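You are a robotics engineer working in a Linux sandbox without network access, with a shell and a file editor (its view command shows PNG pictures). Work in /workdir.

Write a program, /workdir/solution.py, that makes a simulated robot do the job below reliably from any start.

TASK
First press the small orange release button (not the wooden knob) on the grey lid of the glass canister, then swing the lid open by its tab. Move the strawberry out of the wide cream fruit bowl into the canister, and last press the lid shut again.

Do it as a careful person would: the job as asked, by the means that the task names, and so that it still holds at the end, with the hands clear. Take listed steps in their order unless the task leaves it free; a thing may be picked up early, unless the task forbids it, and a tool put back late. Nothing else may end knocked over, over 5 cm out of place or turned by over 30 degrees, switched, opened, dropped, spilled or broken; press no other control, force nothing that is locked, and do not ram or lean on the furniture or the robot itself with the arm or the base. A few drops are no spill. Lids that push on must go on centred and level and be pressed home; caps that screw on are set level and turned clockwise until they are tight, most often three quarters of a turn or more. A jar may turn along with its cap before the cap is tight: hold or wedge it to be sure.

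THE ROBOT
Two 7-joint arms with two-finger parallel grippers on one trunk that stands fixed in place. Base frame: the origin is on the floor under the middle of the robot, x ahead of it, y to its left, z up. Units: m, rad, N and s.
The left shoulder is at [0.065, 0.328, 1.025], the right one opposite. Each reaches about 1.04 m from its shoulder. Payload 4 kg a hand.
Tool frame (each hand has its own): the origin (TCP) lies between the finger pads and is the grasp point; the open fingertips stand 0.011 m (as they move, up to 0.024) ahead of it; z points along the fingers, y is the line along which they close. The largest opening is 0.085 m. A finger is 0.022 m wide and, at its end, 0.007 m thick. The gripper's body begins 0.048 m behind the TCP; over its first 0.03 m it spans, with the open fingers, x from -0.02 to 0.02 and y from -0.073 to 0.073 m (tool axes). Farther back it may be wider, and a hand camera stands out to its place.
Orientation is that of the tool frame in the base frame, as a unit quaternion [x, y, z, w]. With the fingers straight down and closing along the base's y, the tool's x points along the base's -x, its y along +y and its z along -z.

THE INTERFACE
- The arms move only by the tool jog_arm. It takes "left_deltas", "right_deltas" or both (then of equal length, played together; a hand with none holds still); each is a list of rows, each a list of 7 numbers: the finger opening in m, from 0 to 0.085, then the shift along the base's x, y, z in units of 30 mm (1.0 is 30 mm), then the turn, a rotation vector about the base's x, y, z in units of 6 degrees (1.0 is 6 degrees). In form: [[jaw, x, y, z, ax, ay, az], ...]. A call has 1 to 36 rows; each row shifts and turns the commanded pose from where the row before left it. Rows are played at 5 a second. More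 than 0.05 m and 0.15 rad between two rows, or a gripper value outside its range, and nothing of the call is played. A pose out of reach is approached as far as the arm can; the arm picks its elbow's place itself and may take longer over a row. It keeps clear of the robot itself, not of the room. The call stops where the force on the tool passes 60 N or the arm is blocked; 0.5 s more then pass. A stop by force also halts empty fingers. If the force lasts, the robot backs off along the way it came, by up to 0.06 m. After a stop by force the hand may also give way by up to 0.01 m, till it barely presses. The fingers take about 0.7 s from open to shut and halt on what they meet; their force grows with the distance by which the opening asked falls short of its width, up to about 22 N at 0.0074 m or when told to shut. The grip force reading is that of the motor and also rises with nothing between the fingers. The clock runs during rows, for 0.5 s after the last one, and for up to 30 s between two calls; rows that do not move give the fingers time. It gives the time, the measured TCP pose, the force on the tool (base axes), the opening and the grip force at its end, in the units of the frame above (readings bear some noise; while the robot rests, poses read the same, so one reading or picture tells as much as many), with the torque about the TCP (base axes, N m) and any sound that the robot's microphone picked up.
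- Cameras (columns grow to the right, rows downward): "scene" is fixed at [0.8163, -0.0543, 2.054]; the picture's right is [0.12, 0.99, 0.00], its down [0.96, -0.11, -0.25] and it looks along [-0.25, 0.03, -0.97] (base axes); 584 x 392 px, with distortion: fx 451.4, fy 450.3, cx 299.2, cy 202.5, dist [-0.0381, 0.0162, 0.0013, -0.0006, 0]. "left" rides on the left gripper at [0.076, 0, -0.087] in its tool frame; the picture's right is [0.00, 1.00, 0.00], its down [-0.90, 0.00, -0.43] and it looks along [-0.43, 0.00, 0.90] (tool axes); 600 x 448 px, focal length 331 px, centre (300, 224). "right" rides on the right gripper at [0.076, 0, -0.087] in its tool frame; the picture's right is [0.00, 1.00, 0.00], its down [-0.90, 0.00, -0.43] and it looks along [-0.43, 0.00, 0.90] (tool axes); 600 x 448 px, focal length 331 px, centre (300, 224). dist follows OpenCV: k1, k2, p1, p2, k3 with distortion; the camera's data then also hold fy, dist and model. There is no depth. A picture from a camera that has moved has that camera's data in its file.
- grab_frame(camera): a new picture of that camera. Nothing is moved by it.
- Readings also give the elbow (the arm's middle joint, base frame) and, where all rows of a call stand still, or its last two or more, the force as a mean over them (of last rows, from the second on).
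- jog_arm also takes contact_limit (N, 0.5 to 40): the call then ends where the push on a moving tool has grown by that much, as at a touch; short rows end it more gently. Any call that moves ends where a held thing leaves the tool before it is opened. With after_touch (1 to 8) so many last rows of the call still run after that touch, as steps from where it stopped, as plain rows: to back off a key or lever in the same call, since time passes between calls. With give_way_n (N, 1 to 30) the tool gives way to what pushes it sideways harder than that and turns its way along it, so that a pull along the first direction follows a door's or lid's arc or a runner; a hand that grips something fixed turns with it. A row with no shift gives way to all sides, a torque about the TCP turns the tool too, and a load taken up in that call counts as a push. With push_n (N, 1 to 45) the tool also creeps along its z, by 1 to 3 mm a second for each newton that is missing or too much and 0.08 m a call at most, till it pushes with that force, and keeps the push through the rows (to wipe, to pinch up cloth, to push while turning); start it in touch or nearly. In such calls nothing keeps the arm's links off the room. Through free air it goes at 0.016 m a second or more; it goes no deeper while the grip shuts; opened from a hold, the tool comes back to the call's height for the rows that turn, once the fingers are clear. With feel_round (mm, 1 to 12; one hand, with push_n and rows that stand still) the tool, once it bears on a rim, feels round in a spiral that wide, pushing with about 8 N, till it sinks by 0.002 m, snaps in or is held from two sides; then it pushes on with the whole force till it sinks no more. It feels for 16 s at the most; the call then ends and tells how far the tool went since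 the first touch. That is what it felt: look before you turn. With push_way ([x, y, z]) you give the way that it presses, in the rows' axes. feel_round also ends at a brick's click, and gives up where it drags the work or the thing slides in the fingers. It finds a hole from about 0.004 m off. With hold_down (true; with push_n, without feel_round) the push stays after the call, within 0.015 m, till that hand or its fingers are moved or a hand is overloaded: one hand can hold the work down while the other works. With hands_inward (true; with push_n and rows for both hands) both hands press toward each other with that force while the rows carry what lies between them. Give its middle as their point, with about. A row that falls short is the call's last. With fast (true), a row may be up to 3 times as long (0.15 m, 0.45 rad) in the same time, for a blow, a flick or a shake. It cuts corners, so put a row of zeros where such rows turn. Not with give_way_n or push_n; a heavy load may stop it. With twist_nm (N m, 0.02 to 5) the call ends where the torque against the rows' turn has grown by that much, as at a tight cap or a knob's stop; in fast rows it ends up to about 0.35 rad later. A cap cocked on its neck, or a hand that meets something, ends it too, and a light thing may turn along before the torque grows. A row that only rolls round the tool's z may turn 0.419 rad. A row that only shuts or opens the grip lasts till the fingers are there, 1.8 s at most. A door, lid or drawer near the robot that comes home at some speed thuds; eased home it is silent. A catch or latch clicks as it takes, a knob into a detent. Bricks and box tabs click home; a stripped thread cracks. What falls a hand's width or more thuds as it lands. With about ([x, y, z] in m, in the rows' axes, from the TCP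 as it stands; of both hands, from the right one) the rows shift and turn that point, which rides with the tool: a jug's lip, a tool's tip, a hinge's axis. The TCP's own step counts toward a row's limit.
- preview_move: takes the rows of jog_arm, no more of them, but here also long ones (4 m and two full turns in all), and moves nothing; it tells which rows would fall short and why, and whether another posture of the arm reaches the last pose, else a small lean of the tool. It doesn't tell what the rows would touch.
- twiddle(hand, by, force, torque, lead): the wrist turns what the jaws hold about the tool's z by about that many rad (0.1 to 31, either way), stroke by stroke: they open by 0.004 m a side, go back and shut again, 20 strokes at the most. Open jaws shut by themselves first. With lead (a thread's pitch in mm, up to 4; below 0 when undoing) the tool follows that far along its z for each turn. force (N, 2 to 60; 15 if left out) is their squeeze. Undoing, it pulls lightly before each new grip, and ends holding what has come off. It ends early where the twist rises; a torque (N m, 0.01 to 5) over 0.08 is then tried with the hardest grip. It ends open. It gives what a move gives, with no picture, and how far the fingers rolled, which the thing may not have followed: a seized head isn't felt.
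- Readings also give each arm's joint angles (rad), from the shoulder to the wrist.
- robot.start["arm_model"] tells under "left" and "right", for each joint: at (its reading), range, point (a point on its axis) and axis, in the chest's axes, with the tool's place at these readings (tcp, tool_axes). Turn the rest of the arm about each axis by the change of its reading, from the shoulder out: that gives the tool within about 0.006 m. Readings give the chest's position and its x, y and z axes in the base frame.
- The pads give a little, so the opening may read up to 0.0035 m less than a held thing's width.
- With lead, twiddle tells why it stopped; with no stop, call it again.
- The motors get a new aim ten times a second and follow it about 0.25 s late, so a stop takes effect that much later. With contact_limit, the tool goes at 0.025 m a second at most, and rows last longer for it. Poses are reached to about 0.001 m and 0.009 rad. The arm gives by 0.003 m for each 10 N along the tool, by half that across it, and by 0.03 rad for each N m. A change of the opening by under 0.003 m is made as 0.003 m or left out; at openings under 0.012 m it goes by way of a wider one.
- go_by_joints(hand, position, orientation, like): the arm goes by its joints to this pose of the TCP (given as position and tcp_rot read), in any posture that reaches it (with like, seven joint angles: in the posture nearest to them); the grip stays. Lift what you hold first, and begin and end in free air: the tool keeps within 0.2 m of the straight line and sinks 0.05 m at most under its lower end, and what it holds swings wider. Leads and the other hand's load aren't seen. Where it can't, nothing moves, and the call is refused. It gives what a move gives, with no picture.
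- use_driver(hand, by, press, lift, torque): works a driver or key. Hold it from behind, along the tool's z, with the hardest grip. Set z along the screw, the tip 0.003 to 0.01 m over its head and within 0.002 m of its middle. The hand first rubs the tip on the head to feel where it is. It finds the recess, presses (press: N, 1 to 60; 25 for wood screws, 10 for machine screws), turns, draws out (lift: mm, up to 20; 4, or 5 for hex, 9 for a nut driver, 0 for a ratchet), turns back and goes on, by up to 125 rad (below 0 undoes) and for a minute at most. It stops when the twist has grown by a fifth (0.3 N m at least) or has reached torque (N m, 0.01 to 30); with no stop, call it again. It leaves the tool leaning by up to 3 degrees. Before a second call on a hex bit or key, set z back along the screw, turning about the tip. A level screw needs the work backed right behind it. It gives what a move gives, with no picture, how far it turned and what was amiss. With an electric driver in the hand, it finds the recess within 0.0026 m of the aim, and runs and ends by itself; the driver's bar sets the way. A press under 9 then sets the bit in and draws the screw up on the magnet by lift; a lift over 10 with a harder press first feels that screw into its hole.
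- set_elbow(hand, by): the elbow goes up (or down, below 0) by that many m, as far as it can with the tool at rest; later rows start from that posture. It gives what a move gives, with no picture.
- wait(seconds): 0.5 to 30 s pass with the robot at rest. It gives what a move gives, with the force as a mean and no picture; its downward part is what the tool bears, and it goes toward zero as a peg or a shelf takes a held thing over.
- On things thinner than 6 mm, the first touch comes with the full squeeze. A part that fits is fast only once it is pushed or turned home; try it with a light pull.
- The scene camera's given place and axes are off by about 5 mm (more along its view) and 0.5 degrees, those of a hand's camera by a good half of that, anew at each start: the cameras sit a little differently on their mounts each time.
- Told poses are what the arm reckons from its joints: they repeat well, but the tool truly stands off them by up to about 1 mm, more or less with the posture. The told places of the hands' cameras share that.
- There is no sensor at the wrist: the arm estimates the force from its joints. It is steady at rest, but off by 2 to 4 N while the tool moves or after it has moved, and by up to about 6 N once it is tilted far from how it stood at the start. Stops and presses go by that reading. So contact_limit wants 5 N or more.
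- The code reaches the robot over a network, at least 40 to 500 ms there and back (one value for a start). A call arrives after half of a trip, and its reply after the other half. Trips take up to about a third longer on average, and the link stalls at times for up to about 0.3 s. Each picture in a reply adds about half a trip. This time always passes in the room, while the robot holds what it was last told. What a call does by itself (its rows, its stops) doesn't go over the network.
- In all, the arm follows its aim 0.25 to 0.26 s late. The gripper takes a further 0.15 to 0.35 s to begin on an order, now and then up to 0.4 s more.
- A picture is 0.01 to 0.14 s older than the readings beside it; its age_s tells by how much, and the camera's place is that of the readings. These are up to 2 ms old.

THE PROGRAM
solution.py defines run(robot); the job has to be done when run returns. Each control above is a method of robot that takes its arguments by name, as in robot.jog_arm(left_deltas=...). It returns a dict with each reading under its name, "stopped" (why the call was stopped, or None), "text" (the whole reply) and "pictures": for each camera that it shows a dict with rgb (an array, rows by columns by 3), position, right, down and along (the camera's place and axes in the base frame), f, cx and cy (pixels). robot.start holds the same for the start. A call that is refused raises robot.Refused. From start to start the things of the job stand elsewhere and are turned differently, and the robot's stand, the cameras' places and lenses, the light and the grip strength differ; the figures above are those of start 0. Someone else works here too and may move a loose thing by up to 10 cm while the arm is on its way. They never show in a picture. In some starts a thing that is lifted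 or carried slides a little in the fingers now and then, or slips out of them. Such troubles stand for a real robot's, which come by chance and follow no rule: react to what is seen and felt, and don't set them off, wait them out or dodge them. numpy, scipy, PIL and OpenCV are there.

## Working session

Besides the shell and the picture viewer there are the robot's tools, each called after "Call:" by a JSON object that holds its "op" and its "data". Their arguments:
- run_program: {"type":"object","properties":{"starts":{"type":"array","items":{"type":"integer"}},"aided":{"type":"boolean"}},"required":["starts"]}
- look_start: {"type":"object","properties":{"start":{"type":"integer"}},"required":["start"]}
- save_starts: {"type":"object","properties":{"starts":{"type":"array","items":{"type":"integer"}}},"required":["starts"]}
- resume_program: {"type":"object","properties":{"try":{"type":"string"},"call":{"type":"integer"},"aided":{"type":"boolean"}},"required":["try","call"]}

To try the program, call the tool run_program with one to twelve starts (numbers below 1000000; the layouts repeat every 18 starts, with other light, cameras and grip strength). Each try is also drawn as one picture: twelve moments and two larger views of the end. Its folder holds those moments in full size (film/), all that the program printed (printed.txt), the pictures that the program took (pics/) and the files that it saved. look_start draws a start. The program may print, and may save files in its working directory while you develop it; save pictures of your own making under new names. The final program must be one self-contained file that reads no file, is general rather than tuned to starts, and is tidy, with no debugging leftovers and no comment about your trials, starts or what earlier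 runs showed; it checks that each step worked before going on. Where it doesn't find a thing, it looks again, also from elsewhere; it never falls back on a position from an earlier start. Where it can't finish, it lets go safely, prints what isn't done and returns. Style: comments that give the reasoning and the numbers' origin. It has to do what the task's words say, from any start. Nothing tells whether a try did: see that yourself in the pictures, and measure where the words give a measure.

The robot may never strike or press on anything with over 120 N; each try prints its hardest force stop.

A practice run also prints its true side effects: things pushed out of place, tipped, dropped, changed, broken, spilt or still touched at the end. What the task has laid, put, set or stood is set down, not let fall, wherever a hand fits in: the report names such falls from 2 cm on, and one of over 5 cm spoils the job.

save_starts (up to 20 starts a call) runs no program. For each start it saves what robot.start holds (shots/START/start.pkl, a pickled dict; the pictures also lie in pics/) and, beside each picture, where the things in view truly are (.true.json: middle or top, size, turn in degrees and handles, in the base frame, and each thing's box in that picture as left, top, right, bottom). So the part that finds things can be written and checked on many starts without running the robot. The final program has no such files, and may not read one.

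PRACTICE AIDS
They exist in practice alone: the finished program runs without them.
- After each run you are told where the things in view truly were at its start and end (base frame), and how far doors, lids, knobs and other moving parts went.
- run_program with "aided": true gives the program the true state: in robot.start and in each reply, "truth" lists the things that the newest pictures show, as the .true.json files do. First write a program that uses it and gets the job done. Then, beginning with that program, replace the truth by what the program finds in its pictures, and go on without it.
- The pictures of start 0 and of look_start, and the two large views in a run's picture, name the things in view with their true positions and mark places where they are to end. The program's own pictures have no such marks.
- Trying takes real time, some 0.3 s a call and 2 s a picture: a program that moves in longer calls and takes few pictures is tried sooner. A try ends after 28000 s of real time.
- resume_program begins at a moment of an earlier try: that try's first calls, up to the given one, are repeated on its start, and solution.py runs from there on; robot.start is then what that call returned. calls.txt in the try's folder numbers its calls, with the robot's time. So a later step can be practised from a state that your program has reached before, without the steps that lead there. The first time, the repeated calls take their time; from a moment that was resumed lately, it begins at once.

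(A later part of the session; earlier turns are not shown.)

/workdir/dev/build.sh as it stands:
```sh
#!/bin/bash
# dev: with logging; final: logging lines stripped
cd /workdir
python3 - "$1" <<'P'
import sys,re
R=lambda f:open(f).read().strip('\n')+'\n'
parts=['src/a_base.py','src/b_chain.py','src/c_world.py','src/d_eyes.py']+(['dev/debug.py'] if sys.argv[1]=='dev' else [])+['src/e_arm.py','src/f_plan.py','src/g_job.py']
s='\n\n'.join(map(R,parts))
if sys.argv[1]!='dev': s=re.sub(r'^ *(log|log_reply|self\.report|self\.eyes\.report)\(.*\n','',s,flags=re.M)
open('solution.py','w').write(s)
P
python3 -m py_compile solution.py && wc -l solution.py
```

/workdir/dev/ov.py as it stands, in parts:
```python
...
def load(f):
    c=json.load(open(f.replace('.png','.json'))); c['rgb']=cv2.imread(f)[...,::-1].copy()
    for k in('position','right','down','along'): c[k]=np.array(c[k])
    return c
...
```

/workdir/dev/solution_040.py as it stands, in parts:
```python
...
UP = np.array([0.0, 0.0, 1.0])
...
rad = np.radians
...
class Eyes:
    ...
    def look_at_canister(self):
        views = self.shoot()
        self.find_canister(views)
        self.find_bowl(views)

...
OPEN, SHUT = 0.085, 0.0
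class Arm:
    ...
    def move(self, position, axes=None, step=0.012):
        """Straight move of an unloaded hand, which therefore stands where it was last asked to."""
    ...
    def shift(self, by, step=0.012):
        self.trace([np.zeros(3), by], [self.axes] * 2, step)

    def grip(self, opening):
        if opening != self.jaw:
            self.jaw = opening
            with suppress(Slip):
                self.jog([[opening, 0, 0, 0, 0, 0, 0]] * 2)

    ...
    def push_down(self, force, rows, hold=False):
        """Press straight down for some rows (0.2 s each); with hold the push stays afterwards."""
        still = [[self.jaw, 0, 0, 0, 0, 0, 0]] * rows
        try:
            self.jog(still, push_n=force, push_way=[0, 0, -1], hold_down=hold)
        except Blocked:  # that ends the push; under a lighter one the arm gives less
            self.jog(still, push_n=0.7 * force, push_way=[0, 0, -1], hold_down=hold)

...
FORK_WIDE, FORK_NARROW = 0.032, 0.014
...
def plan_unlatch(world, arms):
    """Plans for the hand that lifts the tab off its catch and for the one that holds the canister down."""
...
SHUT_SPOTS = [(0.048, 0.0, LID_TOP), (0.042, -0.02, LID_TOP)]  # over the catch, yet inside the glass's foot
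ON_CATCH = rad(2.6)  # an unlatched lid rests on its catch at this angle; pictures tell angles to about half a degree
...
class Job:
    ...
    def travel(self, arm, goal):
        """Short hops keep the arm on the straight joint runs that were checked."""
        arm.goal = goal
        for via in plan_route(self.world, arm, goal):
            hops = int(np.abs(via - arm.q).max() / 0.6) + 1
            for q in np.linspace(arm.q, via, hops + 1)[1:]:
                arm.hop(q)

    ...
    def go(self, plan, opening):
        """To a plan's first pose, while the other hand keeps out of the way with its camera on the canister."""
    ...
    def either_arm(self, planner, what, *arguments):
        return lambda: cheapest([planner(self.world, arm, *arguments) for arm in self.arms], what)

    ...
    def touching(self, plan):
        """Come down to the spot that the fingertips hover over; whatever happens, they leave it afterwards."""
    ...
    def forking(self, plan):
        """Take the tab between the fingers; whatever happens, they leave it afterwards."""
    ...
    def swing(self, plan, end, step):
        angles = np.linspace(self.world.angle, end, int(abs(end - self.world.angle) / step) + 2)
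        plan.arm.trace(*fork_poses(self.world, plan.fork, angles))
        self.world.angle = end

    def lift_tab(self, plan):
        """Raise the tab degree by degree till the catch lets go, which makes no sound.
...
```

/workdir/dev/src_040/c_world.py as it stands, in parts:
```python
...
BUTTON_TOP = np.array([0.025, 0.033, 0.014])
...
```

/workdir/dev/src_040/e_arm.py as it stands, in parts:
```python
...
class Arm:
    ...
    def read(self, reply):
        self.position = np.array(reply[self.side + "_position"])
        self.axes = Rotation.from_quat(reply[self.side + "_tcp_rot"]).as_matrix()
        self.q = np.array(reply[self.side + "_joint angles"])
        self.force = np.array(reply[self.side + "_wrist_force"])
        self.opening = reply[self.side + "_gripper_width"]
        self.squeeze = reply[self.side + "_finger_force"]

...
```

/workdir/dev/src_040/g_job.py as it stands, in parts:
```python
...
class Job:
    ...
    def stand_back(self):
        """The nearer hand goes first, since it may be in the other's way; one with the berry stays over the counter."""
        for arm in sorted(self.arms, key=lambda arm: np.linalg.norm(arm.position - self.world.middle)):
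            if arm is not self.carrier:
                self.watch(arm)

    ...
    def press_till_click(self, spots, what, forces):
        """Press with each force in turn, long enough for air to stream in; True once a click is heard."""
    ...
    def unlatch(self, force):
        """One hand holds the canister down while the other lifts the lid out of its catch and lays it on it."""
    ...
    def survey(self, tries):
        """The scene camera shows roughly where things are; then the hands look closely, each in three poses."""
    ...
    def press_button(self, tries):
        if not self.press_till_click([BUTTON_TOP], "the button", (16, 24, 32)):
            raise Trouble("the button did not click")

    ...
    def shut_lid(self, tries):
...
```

```bash
cd /workdir && python3 - <<'EOF'
import json,glob
f=sorted(glob.glob('shots/*/pics/*scene*.true.json')+glob.glob('shots/*/*scene*.true.json'))[0]
for t in json.load(open(f)) if isinstance(json.load(open(f)),list) else json.load(open(f)).get('things',[]):
    if 'canister' in t['name']: print(t)
EOF
sed -n 1,200p src/d_eyes.py | grep -n "robot.start\|def " ; grep -n "robot.start" src/*.py
cat > solution.py <<'EOF'
def run(robot):
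    print(list(robot.start.keys()))
EOF
```

```text
{'name': 'canister vent button', 'centre': [0.712, 0.076, 1.067], 'handles': [[0.712, 0.076, 1.069]], 'moves': 'slides', 'axis': [0.0, 0.0, -1.0], 'now': -0.0, 'shut_open': [0.0, 0.003], 'box': [348, 255, 355, 263]}
{'name': 'canister lid', 'centre': [0.675, 0.092, 1.055], 'handles': [[0.691, 0.018, 1.055]], 'moves': 'turns', 'axis': [-0.98, -0.22, 0.0], 'pivot': [0.66, 0.158, 1.053], 'now': -0.0, 'shut_open': [0.0, 100.0], 'box': [318, 214, 387, 271]}
{'name': 'vacuum canister', 'centre': [0.675, 0.093, 0.979], 'size': [0.12, 0.118, 0.13], 'yaw': 12.0, 'tilt': 0, 'foot_top_z': [0.914, 1.044], 'box': [326, 241, 364, 275]}
{'name': 'canister pump', 'centre': [0.671, 0.108, 1.115], 'handles': [[0.671, 0.108, 1.121]], 'moves': 'slides', 'axis': [0.0, 0.0, -1.0], 'now': -0.0, 'shut_open': [0.0, 0.028], 'box': [356, 225, 377, 246]}
1:def within(value, low, high, soft):
9:    def __init__(self, camera, picture, mount, balls):
33:    def local(self, points):
38:    def pixels(self, points):
44:    def eye(self):
47:    def rays(self, pixels):
53:    def at_height(self, pixels, height):
58:    def hide(self, target):
69:def sample(image, pixels):
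74:def search(score, states, spread):
84:def circle(radius, count, middle=(0, 0, 0)):
90:def on_lid(states, local):
95:def lid_score(view, states):
113:def search_lid(views, seeds, spread):
120:def on_canister(state, local, glass):
126:def outlines(view, state):
160:def find_edges(view, state, reach):
192:def fit_canister(views, state, doubt, mount_doubt):
200:    def unpack(x):
src/e_arm.py:9:        self.chain = Chain(robot.start, side)
src/e_arm.py:14:        self.read(robot.start)
```

Call:
{"op": "resume_program", "data": {"try": "041_start450009", "call": 223}}

```text
start 450009: the program ran to its end; ended at 390 s after 0 calls; force stops 0; side effects: none; picture: runs/057_start450009/film.png
truly, at the start (base frame, m): canister vent button middle [0.532, 0.078, 1.067], slid to -0.0 (shut 0.0, open 0.003); canister lid middle [0.493, 0.087, 1.055], turned to -0.0 degrees (shut 0.0, open 100.0); hulled strawberry middle [0.913, -0.135, 0.936], turned -135.0 degrees; vacuum canister middle [0.492, 0.088, 0.979], turned 24.0 degrees; canister pump middle [0.486, 0.101, 1.115], slid to -0.0 (shut 0.0, open 0.028)
truly, at the end (base frame, m): canister vent button middle [0.533, 0.078, 1.071], slid to -0.0 (shut 0.0, open 0.003); canister lid middle [0.493, 0.086, 1.058], turned to 2.6 degrees (shut 0.0, open 100.0); hulled strawberry middle [0.496, 0.099, 0.934], turned -96.0 degrees; vacuum canister middle [0.493, 0.087, 0.979], turned 24.0 degrees; canister pump middle [0.486, 0.103, 1.118], slid to -0.0 (shut 0.0, open 0.028)
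truly, parts that move: canister vent button slides from 0 (shut) to 3 (open) mm: -0 at the start, -0 to -0 on the way, -0 at the end; canister lid turns from 0 (shut) to 100 (open) degrees: -0 at the start, -0 to 2.6 on the way, 2.6 at the end; canister pump slides from 0 (shut) to 28 (open) mm: -0 at the start, -0 to -0 on the way, -0 at the end
['stopped', 'text', 'clock', 'left_position', 'left_tcp_rot', 'left_wrist_force', 'left_torque', 'left_gripper_width', 'left_finger_force', 'left_joint angles', 'left_elbow', 'right_position', 'right_tcp_rot', 'right_wrist_force', 'right_torque', 'right_gripper_width', 'right_finger_force', 'right_joint angles', 'right_elbow', "right joints allow a turn about the tool's z of", 'chest position', 'chest axes', 'pictures', 'arm_model']
```

```bash
cd /workdir && cat > dev/cyc.sh <<'EOF'
#!/bin/bash
# dev build with the run() of the given file
cd /workdir; dev/build.sh dev >/dev/null; cat "$1" >> solution.py; python3 -m py_compile solution.py
EOF
chmod +x dev/cyc.sh
cat > dev/r_relock.py <<'EOF'


def run(robot):
    job = Job(robot)
    job.survey(0)
    job.press_button(0)
    job.unlatch(38)
    print("after unlatch", np.degrees(job.world.angle))
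    job.shut_lid(0)
    print("after shut", np.degrees(job.world.angle))
    print("button clicks again:", job.press_till_click([BUTTON_TOP], "the button", (16,)))
    job.stand_back()
EOF
dev/cyc.sh dev/r_relock.py
```

```text
(no output)
```

Call:
{"op": "resume_program", "data": {"try": "041_start450009", "call": 1}}

```text
start 450009: the program ran to its end; ended at 240 s after 116 calls; force stops 0; side effects: none; picture: runs/058_start450009/film.png
truly, at the start (base frame, m): canister vent button middle [0.532, 0.078, 1.067], slid to -0.0 (shut 0.0, open 0.003); canister lid middle [0.493, 0.087, 1.055], turned to -0.0 degrees (shut 0.0, open 100.0); hulled strawberry middle [0.913, -0.135, 0.936], turned -135.0 degrees; vacuum canister middle [0.492, 0.088, 0.979], turned 24.0 degrees; canister pump middle [0.486, 0.101, 1.115], slid to -0.0 (shut 0.0, open 0.028)
truly, at the end (base frame, m): canister vent button middle [0.533, 0.078, 1.067], slid to -0.0 (shut 0.0, open 0.003); canister lid middle [0.493, 0.087, 1.055], turned to -0.0 degrees (shut 0.0, open 100.0); hulled strawberry middle [0.913, -0.135, 0.936], turned -135.0 degrees; vacuum canister middle [0.492, 0.088, 0.979], turned 24.0 degrees; canister pump middle [0.486, 0.101, 1.115], slid to -0.0 (shut 0.0, open 0.028)
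truly, parts that move: canister vent button slides from 0 (shut) to 3 (open) mm: -0 at the start, -0 to 3 on the way, -0 at the end; canister lid turns from 0 (shut) to 100 (open) degrees: -0 at the start, -0 to 3.7 on the way, -0 at the end; canister pump slides from 0 (shut) to 28 (open) mm: -0 at the start, -0 to -0 on the way, -0 at the end
after unlatch 2.288871880764173
after shut 0.053945519583700474
button clicks again: True
```

```bash
cd /workdir && cat > solution.py <<'EOF'
import os
def run(robot):
    u = int.from_bytes(os.urandom(2), "big") / 65536
    robot.jog_arm(right_deltas=[[0, 0, 0, -(0.004 + 0.002 * u) / 0.03 / 3, 0, 0, 0]] * 3)
    r = robot.jog_arm(right_deltas=[[0, 0, 0, -0.0003 / 0.03, 0, 0, 0]] * 36)
    print(round(u, 2), r["right_wrist_force"][2], "click" in r["text"])
    robot.jog_arm(right_deltas=[[0, 0, 0, 0.5, 0, 0, 0]] * 2)
EOF
```

```text
(no output)
```

Call:
{"op": "resume_program", "data": {"try": "041_start450009", "call": 223}}

```text
start 450009: the program ran to its end; ended at 401 s after 3 calls; force stops 0; side effects: none; picture: runs/059_start450009/film.png
truly, at the start (base frame, m): canister vent button middle [0.532, 0.078, 1.067], slid to -0.0 (shut 0.0, open 0.003); canister lid middle [0.493, 0.087, 1.055], turned to -0.0 degrees (shut 0.0, open 100.0); hulled strawberry middle [0.913, -0.135, 0.936], turned -135.0 degrees; vacuum canister middle [0.492, 0.088, 0.979], turned 24.0 degrees; canister pump middle [0.486, 0.101, 1.115], slid to -0.0 (shut 0.0, open 0.028)
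truly, at the end (base frame, m): canister vent button middle [0.533, 0.078, 1.067], slid to -0.0 (shut 0.0, open 0.003); canister lid middle [0.493, 0.086, 1.055], turned to -0.0 degrees (shut 0.0, open 100.0); hulled strawberry middle [0.496, 0.099, 0.934], turned -96.0 degrees; vacuum canister middle [0.493, 0.087, 0.979], turned 24.0 degrees; canister pump middle [0.487, 0.101, 1.115], slid to -0.0 (shut 0.0, open 0.028)
truly, parts that move: canister vent button slides from 0 (shut) to 3 (open) mm: -0 at the start, -0 to -0 on the way, -0 at the end; canister lid turns from 0 (shut) to 100 (open) degrees: -0 at the start, -0 to 2.6 on the way, -0 at the end; canister pump slides from 0 (shut) to 28 (open) mm: -0 at the start, -0 to -0 on the way, -0 at the end
0.43 10.5 True
```

Call:
{"op": "resume_program", "data": {"try": "041_start450009", "call": 223}}

```text
start 450009: the program ran to its end; ended at 401 s after 3 calls; force stops 0; side effects: none; picture: runs/060_start450009/film.png
truly, at the start (base frame, m): canister vent button middle [0.532, 0.078, 1.067], slid to -0.0 (shut 0.0, open 0.003); canister lid middle [0.493, 0.087, 1.055], turned to -0.0 degrees (shut 0.0, open 100.0); hulled strawberry middle [0.913, -0.135, 0.936], turned -135.0 degrees; vacuum canister middle [0.492, 0.088, 0.979], turned 24.0 degrees; canister pump middle [0.486, 0.101, 1.115], slid to -0.0 (shut 0.0, open 0.028)
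truly, at the end (base frame, m): canister vent button middle [0.533, 0.078, 1.067], slid to -0.0 (shut 0.0, open 0.003); canister lid middle [0.493, 0.086, 1.055], turned to -0.0 degrees (shut 0.0, open 100.0); hulled strawberry middle [0.496, 0.099, 0.934], turned -96.0 degrees; vacuum canister middle [0.493, 0.087, 0.979], turned 24.0 degrees; canister pump middle [0.487, 0.101, 1.115], slid to -0.0 (shut 0.0, open 0.028)
truly, parts that move: canister vent button slides from 0 (shut) to 3 (open) mm: -0 at the start, -0 to -0 on the way, -0 at the end; canister lid turns from 0 (shut) to 100 (open) degrees: -0 at the start, -0 to 2.6 on the way, -0 at the end; canister pump slides from 0 (shut) to 28 (open) mm: -0 at the start, -0 to -0 on the way, -0 at the end
0.7 10.3 True
```

Call:
{"op": "resume_program", "data": {"try": "041_start450009", "call": 223}}

```text
start 450009: the program ran to its end; ended at 401 s after 3 calls; force stops 0; side effects: none; picture: runs/061_start450009/film.png
truly, at the start (base frame, m): canister vent button middle [0.532, 0.078, 1.067], slid to -0.0 (shut 0.0, open 0.003); canister lid middle [0.493, 0.087, 1.055], turned to -0.0 degrees (shut 0.0, open 100.0); hulled strawberry middle [0.913, -0.135, 0.936], turned -135.0 degrees; vacuum canister middle [0.492, 0.088, 0.979], turned 24.0 degrees; canister pump middle [0.486, 0.101, 1.115], slid to -0.0 (shut 0.0, open 0.028)
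truly, at the end (base frame, m): canister vent button middle [0.533, 0.078, 1.067], slid to -0.0 (shut 0.0, open 0.003); canister lid middle [0.493, 0.086, 1.055], turned to -0.0 degrees (shut 0.0, open 100.0); hulled strawberry middle [0.496, 0.099, 0.934], turned -96.0 degrees; vacuum canister middle [0.493, 0.087, 0.979], turned 24.0 degrees; canister pump middle [0.487, 0.101, 1.115], slid to -0.0 (shut 0.0, open 0.028)
truly, parts that move: canister vent button slides from 0 (shut) to 3 (open) mm: -0 at the start, -0 to -0 on the way, -0 at the end; canister lid turns from 0 (shut) to 100 (open) degrees: -0 at the start, -0 to 2.6 on the way, -0 at the end; canister pump slides from 0 (shut) to 28 (open) mm: -0 at the start, -0 to -0 on the way, -0 at the end
0.54 11.8 True
```

Call:
{"op": "resume_program", "data": {"try": "041_start450009", "call": 223}}

```text
start 450009: the program ran to its end; ended at 401 s after 3 calls; force stops 0; side effects: none; picture: runs/062_start450009/film.png
truly, at the start (base frame, m): canister vent button middle [0.532, 0.078, 1.067], slid to -0.0 (shut 0.0, open 0.003); canister lid middle [0.493, 0.087, 1.055], turned to -0.0 degrees (shut 0.0, open 100.0); hulled strawberry middle [0.913, -0.135, 0.936], turned -135.0 degrees; vacuum canister middle [0.492, 0.088, 0.979], turned 24.0 degrees; canister pump middle [0.486, 0.101, 1.115], slid to -0.0 (shut 0.0, open 0.028)
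truly, at the end (base frame, m): canister vent button middle [0.533, 0.078, 1.067], slid to -0.0 (shut 0.0, open 0.003); canister lid middle [0.493, 0.086, 1.055], turned to -0.0 degrees (shut 0.0, open 100.0); hulled strawberry middle [0.496, 0.099, 0.934], turned -96.0 degrees; vacuum canister middle [0.493, 0.087, 0.979], turned 24.0 degrees; canister pump middle [0.487, 0.101, 1.115], slid to -0.0 (shut 0.0, open 0.028)
truly, parts that move: canister vent button slides from 0 (shut) to 3 (open) mm: -0 at the start, -0 to -0 on the way, -0 at the end; canister lid turns from 0 (shut) to 100 (open) degrees: -0 at the start, -0 to 2.6 on the way, -0 at the end; canister pump slides from 0 (shut) to 28 (open) mm: -0 at the start, -0 to -0 on the way, -0 at the end
0.74 10.3 True
```

Call:
{"op": "resume_program", "data": {"try": "041_start450009", "call": 223}}

```text
start 450009: the program ran to its end; ended at 401 s after 3 calls; force stops 0; side effects: none; picture: runs/063_start450009/film.png
truly, at the start (base frame, m): canister vent button middle [0.532, 0.078, 1.067], slid to -0.0 (shut 0.0, open 0.003); canister lid middle [0.493, 0.087, 1.055], turned to -0.0 degrees (shut 0.0, open 100.0); hulled strawberry middle [0.913, -0.135, 0.936], turned -135.0 degrees; vacuum canister middle [0.492, 0.088, 0.979], turned 24.0 degrees; canister pump middle [0.486, 0.101, 1.115], slid to -0.0 (shut 0.0, open 0.028)
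truly, at the end (base frame, m): canister vent button middle [0.533, 0.078, 1.067], slid to -0.0 (shut 0.0, open 0.003); canister lid middle [0.493, 0.086, 1.055], turned to -0.0 degrees (shut 0.0, open 100.0); hulled strawberry middle [0.496, 0.099, 0.934], turned -96.0 degrees; vacuum canister middle [0.493, 0.087, 0.979], turned 24.0 degrees; canister pump middle [0.487, 0.101, 1.115], slid to -0.0 (shut 0.0, open 0.028)
truly, parts that move: canister vent button slides from 0 (shut) to 3 (open) mm: -0 at the start, -0 to -0 on the way, -0 at the end; canister lid turns from 0 (shut) to 100 (open) degrees: -0 at the start, -0 to 2.6 on the way, -0 at the end; canister pump slides from 0 (shut) to 28 (open) mm: -0 at the start, -0 to -0 on the way, -0 at the end
0.56 11.8 True
```

Call:
{"op": "resume_program", "data": {"try": "041_start450009", "call": 223}}

```text
start 450009: the program ran to its end; ended at 401 s after 3 calls; force stops 0; side effects: canister lid was forced against its lock; picture: runs/064_start450009/film.png
truly, at the start (base frame, m): canister vent button middle [0.532, 0.078, 1.067], slid to -0.0 (shut 0.0, open 0.003); canister lid middle [0.493, 0.087, 1.055], turned to -0.0 degrees (shut 0.0, open 100.0); hulled strawberry middle [0.913, -0.135, 0.936], turned -135.0 degrees; vacuum canister middle [0.492, 0.088, 0.979], turned 24.0 degrees; canister pump middle [0.486, 0.101, 1.115], slid to -0.0 (shut 0.0, open 0.028)
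truly, at the end (base frame, m): canister vent button middle [0.533, 0.078, 1.067], slid to -0.0 (shut 0.0, open 0.003); canister lid middle [0.493, 0.086, 1.055], turned to -0.0 degrees (shut 0.0, open 100.0); hulled strawberry middle [0.496, 0.099, 0.934], turned -96.0 degrees; vacuum canister middle [0.493, 0.087, 0.979], turned 24.0 degrees; canister pump middle [0.487, 0.101, 1.115], slid to -0.0 (shut 0.0, open 0.028)
truly, parts that move: canister vent button slides from 0 (shut) to 3 (open) mm: -0 at the start, -0 to -0 on the way, -0 at the end; canister lid turns from 0 (shut) to 100 (open) degrees: -0 at the start, -0 to 2.6 on the way, -0 at the end; canister pump slides from 0 (shut) to 28 (open) mm: -0 at the start, -0 to -0 on the way, -0 at the end
0.89 11.3 True
```

```bash
cd /workdir && md5sum dev/solution_040.py && diff -r src dev/src_040 && echo same && cat > dev/r_cycles.py <<'EOF'


def run(robot):
    """Many latch cycles, with the plans of the first and one look a cycle."""
    import os, time
    rng = np.random.default_rng(int.from_bytes(os.urandom(4), "big"))
    job = Job(robot)
    job.survey(0)
    w = job.world
    button = job.either_arm(plan_press, "b", [BUTTON_TOP])()
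    pair = plan_unlatch(w, job.arms)
    w.angle = ON_CATCH
    shut = job.either_arm(plan_press, "l", SHUT_SPOTS)()
    shut_anchor = shut.anchor()
    w.angle = 0.0
    anchors = {id(button): button.anchor(), id(pair.hold): pair.hold.anchor(), id(shut): shut_anchor}
    def follow(plan):
        plan.position = plan.position + plan.anchor() - anchors[id(plan)]
        anchors[id(plan)] = plan.anchor()
        plan.arm.move(plan.position[1])
    out = []
    for cycle in range(CYCLES):
        t0 = time.time()
        job.go(button, SHUT)
        if cycle % 3 == 0:
            job.eyes.look_at_canister()
        w.angle = 0.0
        follow(button)
        c = button.arm.clicks
        with job.touching(button):
            for f in (16, 24):
                button.arm.push_down(f, 25)
                if button.arm.clicks > c: break
        job.go(pair.fork, FORK_WIDE)
        pair.hold.arm.grip(SHUT)
        job.travel(pair.hold.arm, pair.hold.q[0])
        follow(pair.hold)
        with job.forking(pair.fork):
            with job.touching(pair.hold):
                pair.hold.arm.push_down(38, 12, hold=True)
                job.lift_tab(pair.fork)
            job.swing(pair.fork, ON_CATCH, rad(1))
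        job.go(shut, SHUT)
        follow(shut)
        c = shut.arm.clicks
        with job.touching(shut):
            shut.arm.shift(rng.uniform(-0.002, 0.002) * UP)
            PRESS(shut.arm)
        out.append(shut.arm.clicks - c)
        w.angle = 0.0
        log('cycle', cycle, time.time() - t0)
    print("clicks", "".join(map(str, out)))
    job.stand_back()
EOF
(cat dev/r_cycles.py; echo 'CYCLES = 8'; echo 'PRESS = lambda arm: arm.push_down(20, 8)') > /tmp/r.py && dev/cyc.sh /tmp/r.py
```

```text
cc5689b576b923d05c2709ecd6bf79e8  dev/solution_040.py
same
```

Call:
{"op": "resume_program", "data": {"try": "041_start450009", "call": 1}}

```text
start 450009: the program ran to its end; ended at 701 s after 365 calls; force stops 0; side effects: canister lid was forced against its lock; picture: runs/065_start450009/film.png
truly, at the start (base frame, m): canister vent button middle [0.532, 0.078, 1.067], slid to -0.0 (shut 0.0, open 0.003); canister lid middle [0.493, 0.087, 1.055], turned to -0.0 degrees (shut 0.0, open 100.0); hulled strawberry middle [0.913, -0.135, 0.936], turned -135.0 degrees; vacuum canister middle [0.492, 0.088, 0.979], turned 24.0 degrees; canister pump middle [0.486, 0.101, 1.115], slid to -0.0 (shut 0.0, open 0.028)
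truly, at the end (base frame, m): canister vent button middle [0.537, 0.077, 1.067], slid to -0.0 (shut 0.0, open 0.003); canister lid middle [0.497, 0.084, 1.055], turned to -0.0 degrees (shut 0.0, open 100.0); hulled strawberry middle [0.913, -0.135, 0.936], turned -135.0 degrees; vacuum canister middle [0.496, 0.085, 0.979], turned 26.0 degrees; canister pump middle [0.49, 0.098, 1.115], slid to -0.0 (shut 0.0, open 0.028)
truly, parts that move: canister vent button slides from 0 (shut) to 3 (open) mm: -0 at the start, -0 to 3 on the way, -0 at the end; canister lid turns from 0 (shut) to 100 (open) degrees: -0 at the start, -0 to 4.5 on the way, -0 at the end; canister pump slides from 0 (shut) to 28 (open) mm: -0 at the start, -0 to -0 on the way, -0 at the end
clicks 11111111
```

```bash
cd /workdir; d=$(ls -d runs/* | tail -1); echo $d; grep cycle $d/log.txt
```

```text
runs/065_start450009
cycle 0 233.87380194664001
cycle 1 191.89552903175354
cycle 2 185.75427293777466
cycle 3 198.39371871948242
cycle 4 191.64241218566895
cycle 5 205.9107165336609
cycle 6 214.2178783416748
cycle 7 183.31499123573303
```

```bash
cd /workdir && uptime && cat > solution.py <<'EOF'
import os
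def run(robot):
    u = int.from_bytes(os.urandom(2), "big") / 65536
    robot.jog_arm(right_deltas=[[0, 0, 0, (0.008 * u) / 0.03 / 2, 0, 0, 0]] * 2)
    r = robot.jog_arm(right_deltas=[[0, 0, 0, 0, 0, 0, 0]] * 5, push_n=40, push_way=[0, 0, -1])
    print(round(u, 2), r["right_wrist_force"][2], "click" in r["text"], r["stopped"])
    robot.jog_arm(right_deltas=[[0, 0, 0, 1.0, 0, 0, 0]] * 2)
EOF
```

```text
 17:25:00 up 18:30,  0 users,  load average: 0.00, 0.00, 0.00
```

Call:
{"op": "resume_program", "data": {"try": "041_start450009", "call": 223}}

```text
start 450009: the program ran to its end; ended at 395 s after 3 calls; force stops 0; side effects: none; picture: runs/066_start450009/film.png
truly, at the start (base frame, m): canister vent button middle [0.532, 0.078, 1.067], slid to -0.0 (shut 0.0, open 0.003); canister lid middle [0.493, 0.087, 1.055], turned to -0.0 degrees (shut 0.0, open 100.0); hulled strawberry middle [0.913, -0.135, 0.936], turned -135.0 degrees; vacuum canister middle [0.492, 0.088, 0.979], turned 24.0 degrees; canister pump middle [0.486, 0.101, 1.115], slid to -0.0 (shut 0.0, open 0.028)
truly, at the end (base frame, m): canister vent button middle [0.533, 0.078, 1.067], slid to -0.0 (shut 0.0, open 0.003); canister lid middle [0.493, 0.086, 1.055], turned to -0.0 degrees (shut 0.0, open 100.0); hulled strawberry middle [0.496, 0.099, 0.934], turned -96.0 degrees; vacuum canister middle [0.493, 0.087, 0.979], turned 24.0 degrees; canister pump middle [0.487, 0.101, 1.115], slid to -0.0 (shut 0.0, open 0.028)
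truly, parts that move: canister vent button slides from 0 (shut) to 3 (open) mm: -0 at the start, -0 to -0 on the way, -0 at the end; canister lid turns from 0 (shut) to 100 (open) degrees: -0 at the start, -0 to 2.6 on the way, -0 at the end; canister pump slides from 0 (shut) to 28 (open) mm: -0 at the start, -0 to -0 on the way, -0 at the end
0.54 21.7 True None
```

Call:
{"op": "resume_program", "data": {"try": "041_start450009", "call": 223}}

```text
start 450009: the program ran to its end; ended at 395 s after 3 calls; force stops 0; side effects: none; picture: runs/067_start450009/film.png
truly, at the start (base frame, m): canister vent button middle [0.532, 0.078, 1.067], slid to -0.0 (shut 0.0, open 0.003); canister lid middle [0.493, 0.087, 1.055], turned to -0.0 degrees (shut 0.0, open 100.0); hulled strawberry middle [0.913, -0.135, 0.936], turned -135.0 degrees; vacuum canister middle [0.492, 0.088, 0.979], turned 24.0 degrees; canister pump middle [0.486, 0.101, 1.115], slid to -0.0 (shut 0.0, open 0.028)
truly, at the end (base frame, m): canister vent button middle [0.533, 0.078, 1.067], slid to -0.0 (shut 0.0, open 0.003); canister lid middle [0.493, 0.086, 1.055], turned to -0.0 degrees (shut 0.0, open 100.0); hulled strawberry middle [0.496, 0.099, 0.934], turned -96.0 degrees; vacuum canister middle [0.493, 0.087, 0.979], turned 24.0 degrees; canister pump middle [0.487, 0.101, 1.115], slid to -0.0 (shut 0.0, open 0.028)
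truly, parts that move: canister vent button slides from 0 (shut) to 3 (open) mm: -0 at the start, -0 to -0 on the way, -0 at the end; canister lid turns from 0 (shut) to 100 (open) degrees: -0 at the start, -0 to 2.6 on the way, -0 at the end; canister pump slides from 0 (shut) to 28 (open) mm: -0 at the start, -0 to -0 on the way, -0 at the end
0.93 17.8 True None
```

Call:
{"op": "resume_program", "data": {"try": "041_start450009", "call": 223}}

```text
start 450009: the program ran to its end; ended at 395 s after 3 calls; force stops 0; side effects: none; picture: runs/068_start450009/film.png
truly, at the start (base frame, m): canister vent button middle [0.532, 0.078, 1.067], slid to -0.0 (shut 0.0, open 0.003); canister lid middle [0.493, 0.087, 1.055], turned to -0.0 degrees (shut 0.0, open 100.0); hulled strawberry middle [0.913, -0.135, 0.936], turned -135.0 degrees; vacuum canister middle [0.492, 0.088, 0.979], turned 24.0 degrees; canister pump middle [0.486, 0.101, 1.115], slid to -0.0 (shut 0.0, open 0.028)
truly, at the end (base frame, m): canister vent button middle [0.533, 0.078, 1.067], slid to -0.0 (shut 0.0, open 0.003); canister lid middle [0.493, 0.086, 1.055], turned to -0.0 degrees (shut 0.0, open 100.0); hulled strawberry middle [0.496, 0.099, 0.934], turned -96.0 degrees; vacuum canister middle [0.493, 0.087, 0.979], turned 24.0 degrees; canister pump middle [0.487, 0.101, 1.115], slid to -0.0 (shut 0.0, open 0.028)
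truly, parts that move: canister vent button slides from 0 (shut) to 3 (open) mm: -0 at the start, -0 to -0 on the way, -0 at the end; canister lid turns from 0 (shut) to 100 (open) degrees: -0 at the start, -0 to 2.6 on the way, -0 at the end; canister pump slides from 0 (shut) to 28 (open) mm: -0 at the start, -0 to -0 on the way, -0 at the end
0.32 23.8 True None
```

Call:
{"op": "resume_program", "data": {"try": "041_start450009", "call": 223}}

```text
start 450009: the program ran to its end; ended at 395 s after 3 calls; force stops 0; side effects: none; picture: runs/069_start450009/film.png
truly, at the start (base frame, m): canister vent button middle [0.532, 0.078, 1.067], slid to -0.0 (shut 0.0, open 0.003); canister lid middle [0.493, 0.087, 1.055], turned to -0.0 degrees (shut 0.0, open 100.0); hulled strawberry middle [0.913, -0.135, 0.936], turned -135.0 degrees; vacuum canister middle [0.492, 0.088, 0.979], turned 24.0 degrees; canister pump middle [0.486, 0.101, 1.115], slid to -0.0 (shut 0.0, open 0.028)
truly, at the end (base frame, m): canister vent button middle [0.533, 0.078, 1.067], slid to -0.0 (shut 0.0, open 0.003); canister lid middle [0.493, 0.086, 1.055], turned to -0.0 degrees (shut 0.0, open 100.0); hulled strawberry middle [0.496, 0.099, 0.934], turned -96.0 degrees; vacuum canister middle [0.493, 0.087, 0.979], turned 24.0 degrees; canister pump middle [0.487, 0.101, 1.115], slid to -0.0 (shut 0.0, open 0.028)
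truly, parts that move: canister vent button slides from 0 (shut) to 3 (open) mm: -0 at the start, -0 to -0 on the way, -0 at the end; canister lid turns from 0 (shut) to 100 (open) degrees: -0 at the start, -0 to 2.6 on the way, -0 at the end; canister pump slides from 0 (shut) to 28 (open) mm: -0 at the start, -0 to -0 on the way, -0 at the end
0.32 23.8 True None
```

Call:
{"op": "resume_program", "data": {"try": "041_start450009", "call": 223}}

```text
start 450009: the program ran to its end; ended at 395 s after 3 calls; force stops 0; side effects: canister lid was forced against its lock; picture: runs/070_start450009/film.png
truly, at the start (base frame, m): canister vent button middle [0.532, 0.078, 1.067], slid to -0.0 (shut 0.0, open 0.003); canister lid middle [0.493, 0.087, 1.055], turned to -0.0 degrees (shut 0.0, open 100.0); hulled strawberry middle [0.913, -0.135, 0.936], turned -135.0 degrees; vacuum canister middle [0.492, 0.088, 0.979], turned 24.0 degrees; canister pump middle [0.486, 0.101, 1.115], slid to -0.0 (shut 0.0, open 0.028)
truly, at the end (base frame, m): canister vent button middle [0.533, 0.078, 1.067], slid to -0.0 (shut 0.0, open 0.003); canister lid middle [0.493, 0.086, 1.055], turned to -0.0 degrees (shut 0.0, open 100.0); hulled strawberry middle [0.496, 0.099, 0.934], turned -96.0 degrees; vacuum canister middle [0.493, 0.087, 0.979], turned 24.0 degrees; canister pump middle [0.487, 0.101, 1.115], slid to -0.0 (shut 0.0, open 0.028)
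truly, parts that move: canister vent button slides from 0 (shut) to 3 (open) mm: -0 at the start, -0 to -0 on the way, -0 at the end; canister lid turns from 0 (shut) to 100 (open) degrees: -0 at the start, -0 to 2.6 on the way, -0 at the end; canister pump slides from 0 (shut) to 28 (open) mm: -0 at the start, -0 to -0 on the way, -0 at the end
0.77 18.8 True None
```

Call:
{"op": "resume_program", "data": {"try": "041_start450009", "call": 223}}

```text
start 450009: the program ran to its end; ended at 395 s after 3 calls; force stops 0; side effects: none; picture: runs/071_start450009/film.png
truly, at the start (base frame, m): canister vent button middle [0.532, 0.078, 1.067], slid to -0.0 (shut 0.0, open 0.003); canister lid middle [0.493, 0.087, 1.055], turned to -0.0 degrees (shut 0.0, open 100.0); hulled strawberry middle [0.913, -0.135, 0.936], turned -135.0 degrees; vacuum canister middle [0.492, 0.088, 0.979], turned 24.0 degrees; canister pump middle [0.486, 0.101, 1.115], slid to -0.0 (shut 0.0, open 0.028)
truly, at the end (base frame, m): canister vent button middle [0.533, 0.078, 1.067], slid to -0.0 (shut 0.0, open 0.003); canister lid middle [0.493, 0.086, 1.055], turned to -0.0 degrees (shut 0.0, open 100.0); hulled strawberry middle [0.496, 0.099, 0.934], turned -96.0 degrees; vacuum canister middle [0.493, 0.087, 0.979], turned 24.0 degrees; canister pump middle [0.487, 0.101, 1.115], slid to -0.0 (shut 0.0, open 0.028)
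truly, parts that move: canister vent button slides from 0 (shut) to 3 (open) mm: -0 at the start, -0 to -0 on the way, -0 at the end; canister lid turns from 0 (shut) to 100 (open) degrees: -0 at the start, -0 to 2.6 on the way, -0 at the end; canister pump slides from 0 (shut) to 28 (open) mm: -0 at the start, -0 to -0 on the way, -0 at the end
0.56 21.1 True None
```

```bash
cd /workdir && python3 - <<'EOF'
import glob,re
rows=[]
for f in sorted(glob.glob('runs/0[3-6]*/log.txt')):
    L=re.findall(r'^lift (\d+) rise (\S+) load (\S+) Fz (\S+) sq (\S+)',open(f).read(),re.M)
    if L:
        rows.append((max(float(l[2]) for l in L),f.split('/')[1],len(L)))
for r in sorted(rows): print(r, end='; ')
print()
EOF
grep -m8 "^lift" runs/065_start450009/log.txt; grep "^press" runs/065_start450009/log.txt | head -3
python3 - <<'EOF'
# which press spot did each try use?  from the hand camera poses is hard; use dev logs' press lines
import glob,re
for f in sorted(glob.glob('/workdir/runs/039*/log.txt'))[:12]:
    print(f.split('/')[3], re.findall(r'^press off (.*)',open(f).read(),re.M)[-1])
EOF
```

```text
(4.4, '038_start11', 6); (5.9, '036_start1013', 6); (6.2, '036_start1020', 6); (7.3, '038_start7', 6); (7.4, '036_start1023', 6); (8.2, '036_start1009', 6); (8.9, '036_start1025', 6); (9.6, '036_start1022', 6); (10.0, '036_start1010', 6); (10.8, '036_start1014', 6); (10.9, '036_start1018', 7); (11.0, '038_start3', 6); (11.3, '065_start450009', 48); (12.0, '036_start1008', 7); (12.1, '036_start1012', 6); (13.4, '036_start1011', 6); (13.5, '058_start450009', 6); (14.5, '038_start2', 6); 
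lift 1 rise -1.9 load 0.0 Fz 0.1 sq 0.0 w 0.014 hold [-4.7  3.  37.3]
lift 2 rise -0.3 load 2.7 Fz 2.2 sq 1.4 w 0.0144 hold [-4.8  3.3 37.5]
lift 3 rise 0.3 load 8.9 Fz 8.9 sq 4.0 w 0.0152 hold [-4.8  2.9 37.3]
lift 4 rise 6.7 load 3.4 Fz 3.0 sq 1.7 w 0.0144 hold [-5.6  3.7 38.5]
lift 5 rise 7.3 load 4.4 Fz 4.9 sq 1.8 w 0.0148 hold [-5.4  3.7 38.6]
lift 6 rise 10.9 load 4.0 Fz 3.6 sq 2.0 w 0.0148 hold [-5.9  4.  39.1]
lift 1 rise -1.8 load 0.0 Fz 0.0 sq 0.0 w 0.014 hold [-5.5  2.8 37.9]
lift 2 rise -0.1 load 1.5 Fz 1.6 sq 0.6 w 0.0144 hold [-5.4  2.9 38. ]
press off [ 0.236  0.186 -2.856] F [-1.4 -3.1 15.9]
press off [-0.735 -0.013 -0.355] F [-5.9  4.  39.1]
press off [ 0.728  0.192 -5.66 ] F [-2.9 -3.7 19.7]
```

```bash
cd /workdir && cat dev/data.py | head -50; sed -n 1,83p src/f_plan.py
```

```text
# recorded looks with truth
import sys,pickle,time,json,glob,os
for f in ('a_base','b_chain','c_world','e_arm'): exec(open(f'/workdir/src/{f}.py').read())
if os.path.exists('/workdir/src/d_eyes.py'): exec(open('/workdir/src/d_eyes.py').read())
np.set_printoptions(precision=2,suppress=True,linewidth=220)
def truth_world(T,bowl=None):
    w=World(); lid=T['canister lid']; ax=np.array(lid['axis'])
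    u=np.cross(UP,ax); w.yaw=np.arctan2(u[1],u[0]); w.angle=rad(lid['now'])
    w.centre=np.array(lid['centre'])-lid_frame(np.zeros(3),w.yaw,w.angle)[0]
    b=T.get('hulled strawberry')
    if b:
        w.berry=np.array(b['centre']); a=rad(b['yaw']+90); w.bowl=w.berry[:2]+0.06*np.array([np.cos(a),np.sin(a)])
    if bowl is not None: w.bowl=bowl
    return w
def rgb(f): return cv2.imread(f)[...,::-1].copy()
def mkarms(st):
    rb=SimpleNamespace(start=st); L,R=Arm(rb,'left'),Arm(rb,'right'); L.other,R.other=R,L
    return L,R
def shot(s):
    st=pickle.load(open(f'/workdir/shots/{s}/start.pkl','rb'))
    T={t['name']:t for t in json.load(open(f'/workdir/shots/{s}/pics/000_scene.true.json'))['things']}
    return st,truth_world(T),mkarms(st)
SHOTS=list(range(18))+list(range(100,140))
def looks(run):
    """yields (tag, cam, pic, arms, truth world, file)"""
    d='/workdir/runs/'+run; L=pickle.load(open(d+'/looks.pkl','rb')); st=pickle.load(open(d+'/start.pkl','rb'))
    fs=[f for f in sorted(glob.glob(d+'/pics/*.png')) if '/000_' not in f]
    T={t['name']:t for t in st['truth']}; bowl=truth_world(T).bowl
    for l,f in zip(L,fs):
        assert l['cam'] in f
        for t in l['truth']: T[t['name']]=t
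        arms=mkarms(st)
        for a in arms:
            for k,v in l['arms'][a.side].items(): setattr(a,k,v)
        yield l['tag'],l['cam'],dict(l['pic'],rgb=rgb(f)),arms,truth_world(T,bowl),f
RUNS=sorted(os.path.basename(os.path.dirname(f)) for f in glob.glob('/workdir/runs/*/looks.pkl'))
def robot_balls(arms,camera=None):
    return np.vstack([b for a in arms for b in (place(hand_shape(a.opening),a.position,a.axes),a.chain.link_balls(a.q))])
def st_of(w): return np.array([*w.centre,w.yaw,w.angle])
def mkview(cam,p,arms,target,mount=None):
    v=View(cam,p,np.zeros(6) if mount is None else mount,robot_balls(arms)); v.hide(target); return v
def draw(v,state,out,reach=3,S=2):
    im=np.clip(v.rgb*200*(0.6+0.4*v.open[...,None]),0,255).astype(np.uint8); im=cv2.resize(im,None,fx=S,fy=S,interpolation=cv2.INTER_CUBIC)
    e=find_edges(v,state,reach); m=v.pixels(on_canister(state,e.local,e.glass))
    for a,b,ww in zip(m,e.pixels,e.weight):
        f=lambda a:tuple(np.rint((a+0.5)*S-0.5).astype(int).tolist())
        cv2.circle(im,f(a),1,(0,255,0) if ww>0.3 else (255,0,0),-1)
        if ww>0.3 and np.linalg.norm(a-b)>1: cv2.circle(im,f(b),1,(255,0,255),-1)
    cv2.imwrite(out,im[...,::-1])
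def err(s,w):
ARM_GAP = 0.02  # kept between the two arms
FREE_GAP = 0.025  # kept to the things on long moves: the postures are followed to about 0.03 rad
JOINT_GAP = 0.12  # kept to the joints' limits, since jogs fall short near them
HOVER = 0.012  # a fingertip stops this far above its spot before it presses
NOTHING = np.zeros((0, 4))
STANDOFF = 0.065  # a last look is taken this far from a touch: the hand's camera then sees the whole lid


def lacking(value, wanted):
    return np.maximum(wanted - value, 0)


def gap_cost(gap, need):
    """Cost of passing near things: forbidden under need, and 1 for each 5 mm short of need + 10 mm."""
    return np.where(gap < need, np.inf, lacking(gap, need + 0.01) / 0.005)


def self_gap(arm, q, avoid):
    """Least gap from the arm in these postures to the shoulders' columns and to the balls in avoid."""
    balls = arm.balls(q)
    return np.minimum(ball_gap(balls, np.vstack([avoid, arm.other.chain.column])),
                      ball_gap(balls[..., :len(hand_hull(OPEN)), :], arm.chain.column))


def best_plan(world, arm, position, axes, cost, avoid=NOTHING, sloth=0.15):
    """The cheapest of N ways through K tool poses that this arm can follow, or None.

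    A way is tried with several elbow places and both bends of the wrist. Postures near a joint's limit or far
    from the present one (sloth for each rad) cost extra, and so do those that led to trouble before. avoid holds
    balls of the other arm.
    """
    chain = arm.chain
    way, swivel, wrist = grid(np.flatnonzero(np.isfinite(cost)), (-0.4, 0.0, 0.4, 0.8), (1, -1))
    q, miss = chain.inverse(position[way, 0], axes[way, 0], swivel, wrist)
    total = cost[way] + 0.4 * np.abs(swivel - 0.2) + sloth * np.linalg.norm(q - arm.q, axis=-1)
    for shunned in arm.shunned:
        total += 3 * lacking(np.linalg.norm(q - shunned, axis=-1), 1.0)
    usable = np.flatnonzero((miss < 0.002) & (chain.margin(q) > JOINT_GAP))
    usable = usable[np.argsort(total[usable])][:3000]
    way = way[usable]
    postures, miss = chain.follow(q[usable], position[way], axes[way])
    margin = chain.margin(postures).min(-1)
    total = total[usable] + 4 * lacking(margin, 0.5) + 4 * lacking(np.abs(postures[..., 5]).min(-1), 0.25)
    total[(miss > 0.002) | (margin < JOINT_GAP)] = np.inf
    for i in np.argsort(total)[:np.isfinite(total).sum()]:
        q = postures[i]
        if world.gap(chain.link_balls(q)).min() > FREE_GAP and self_gap(arm, q, avoid).min() > ARM_GAP:
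            return SimpleNamespace(arm=arm, way=way[i], q=q, cost=total[i], position=position[way[i]],
                                   axes=axes[way[i]])
    return None


def cheapest(plans, what):
    plans = [plan for plan in plans if plan]
    if not plans:
        raise Trouble(f"no arm can get at {what}")
    return min(plans, key=lambda plan: plan.cost)


def hand_gap(world, opening, position, axes, angle=None, touch=()):
    return world.gap(place(hand_shape(opening), position, axes), angle, touch)


def in_reach(arm, point, axes, on_tool):
    """Those tool axes (a sample of 2500 at most) with which the arm can bring a spot on the tool to a point."""
    miss = arm.chain.inverse(point - apply(axes, on_tool), axes, np.zeros(len(axes)), 1)[1]
    return np.random.default_rng(0).permutation(axes[miss < 0.002])[:2500]


def plan_view(world, arm, target, avoid, best_roll=0.0, best_back=0.18):
    """A pose from which the hand's camera sees target, above the fingers, obliquely and from 0.25 to 0.5 m."""
    heading, lean, roll, back = grid(rad(np.arange(-180, 180, 15)), rad([25, 40, 55, 70]),
                                     rad([-60, -30, 0, 30, 60]), (0.18, 0.23, 0.3, 0.4))
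    axes = leaning(heading, lean, roll)
    position = target - back[:, None] * axes[..., 2]
    cost = gap_cost(hand_gap(world, OPEN, position, axes), 0.05) + 2 * np.abs(lean - rad(48))
    cost += (0.5 + 2 * abs(best_roll)) * np.abs(roll - best_roll) + 8 * np.abs(back - best_back)
    # Each arm keeps to its own side, so that the two views differ and the arms leave each other room.
    cost += 5 * lacking(-arm.chain.outward * np.sin(heading), 0.6)
    cost += gap_cost(ball_gap(place(hand_hull(OPEN), position, axes), avoid) / 5, ARM_GAP / 5)
    return best_plan(world, arm, position[:, None], axes[:, None], cost, avoid)
```

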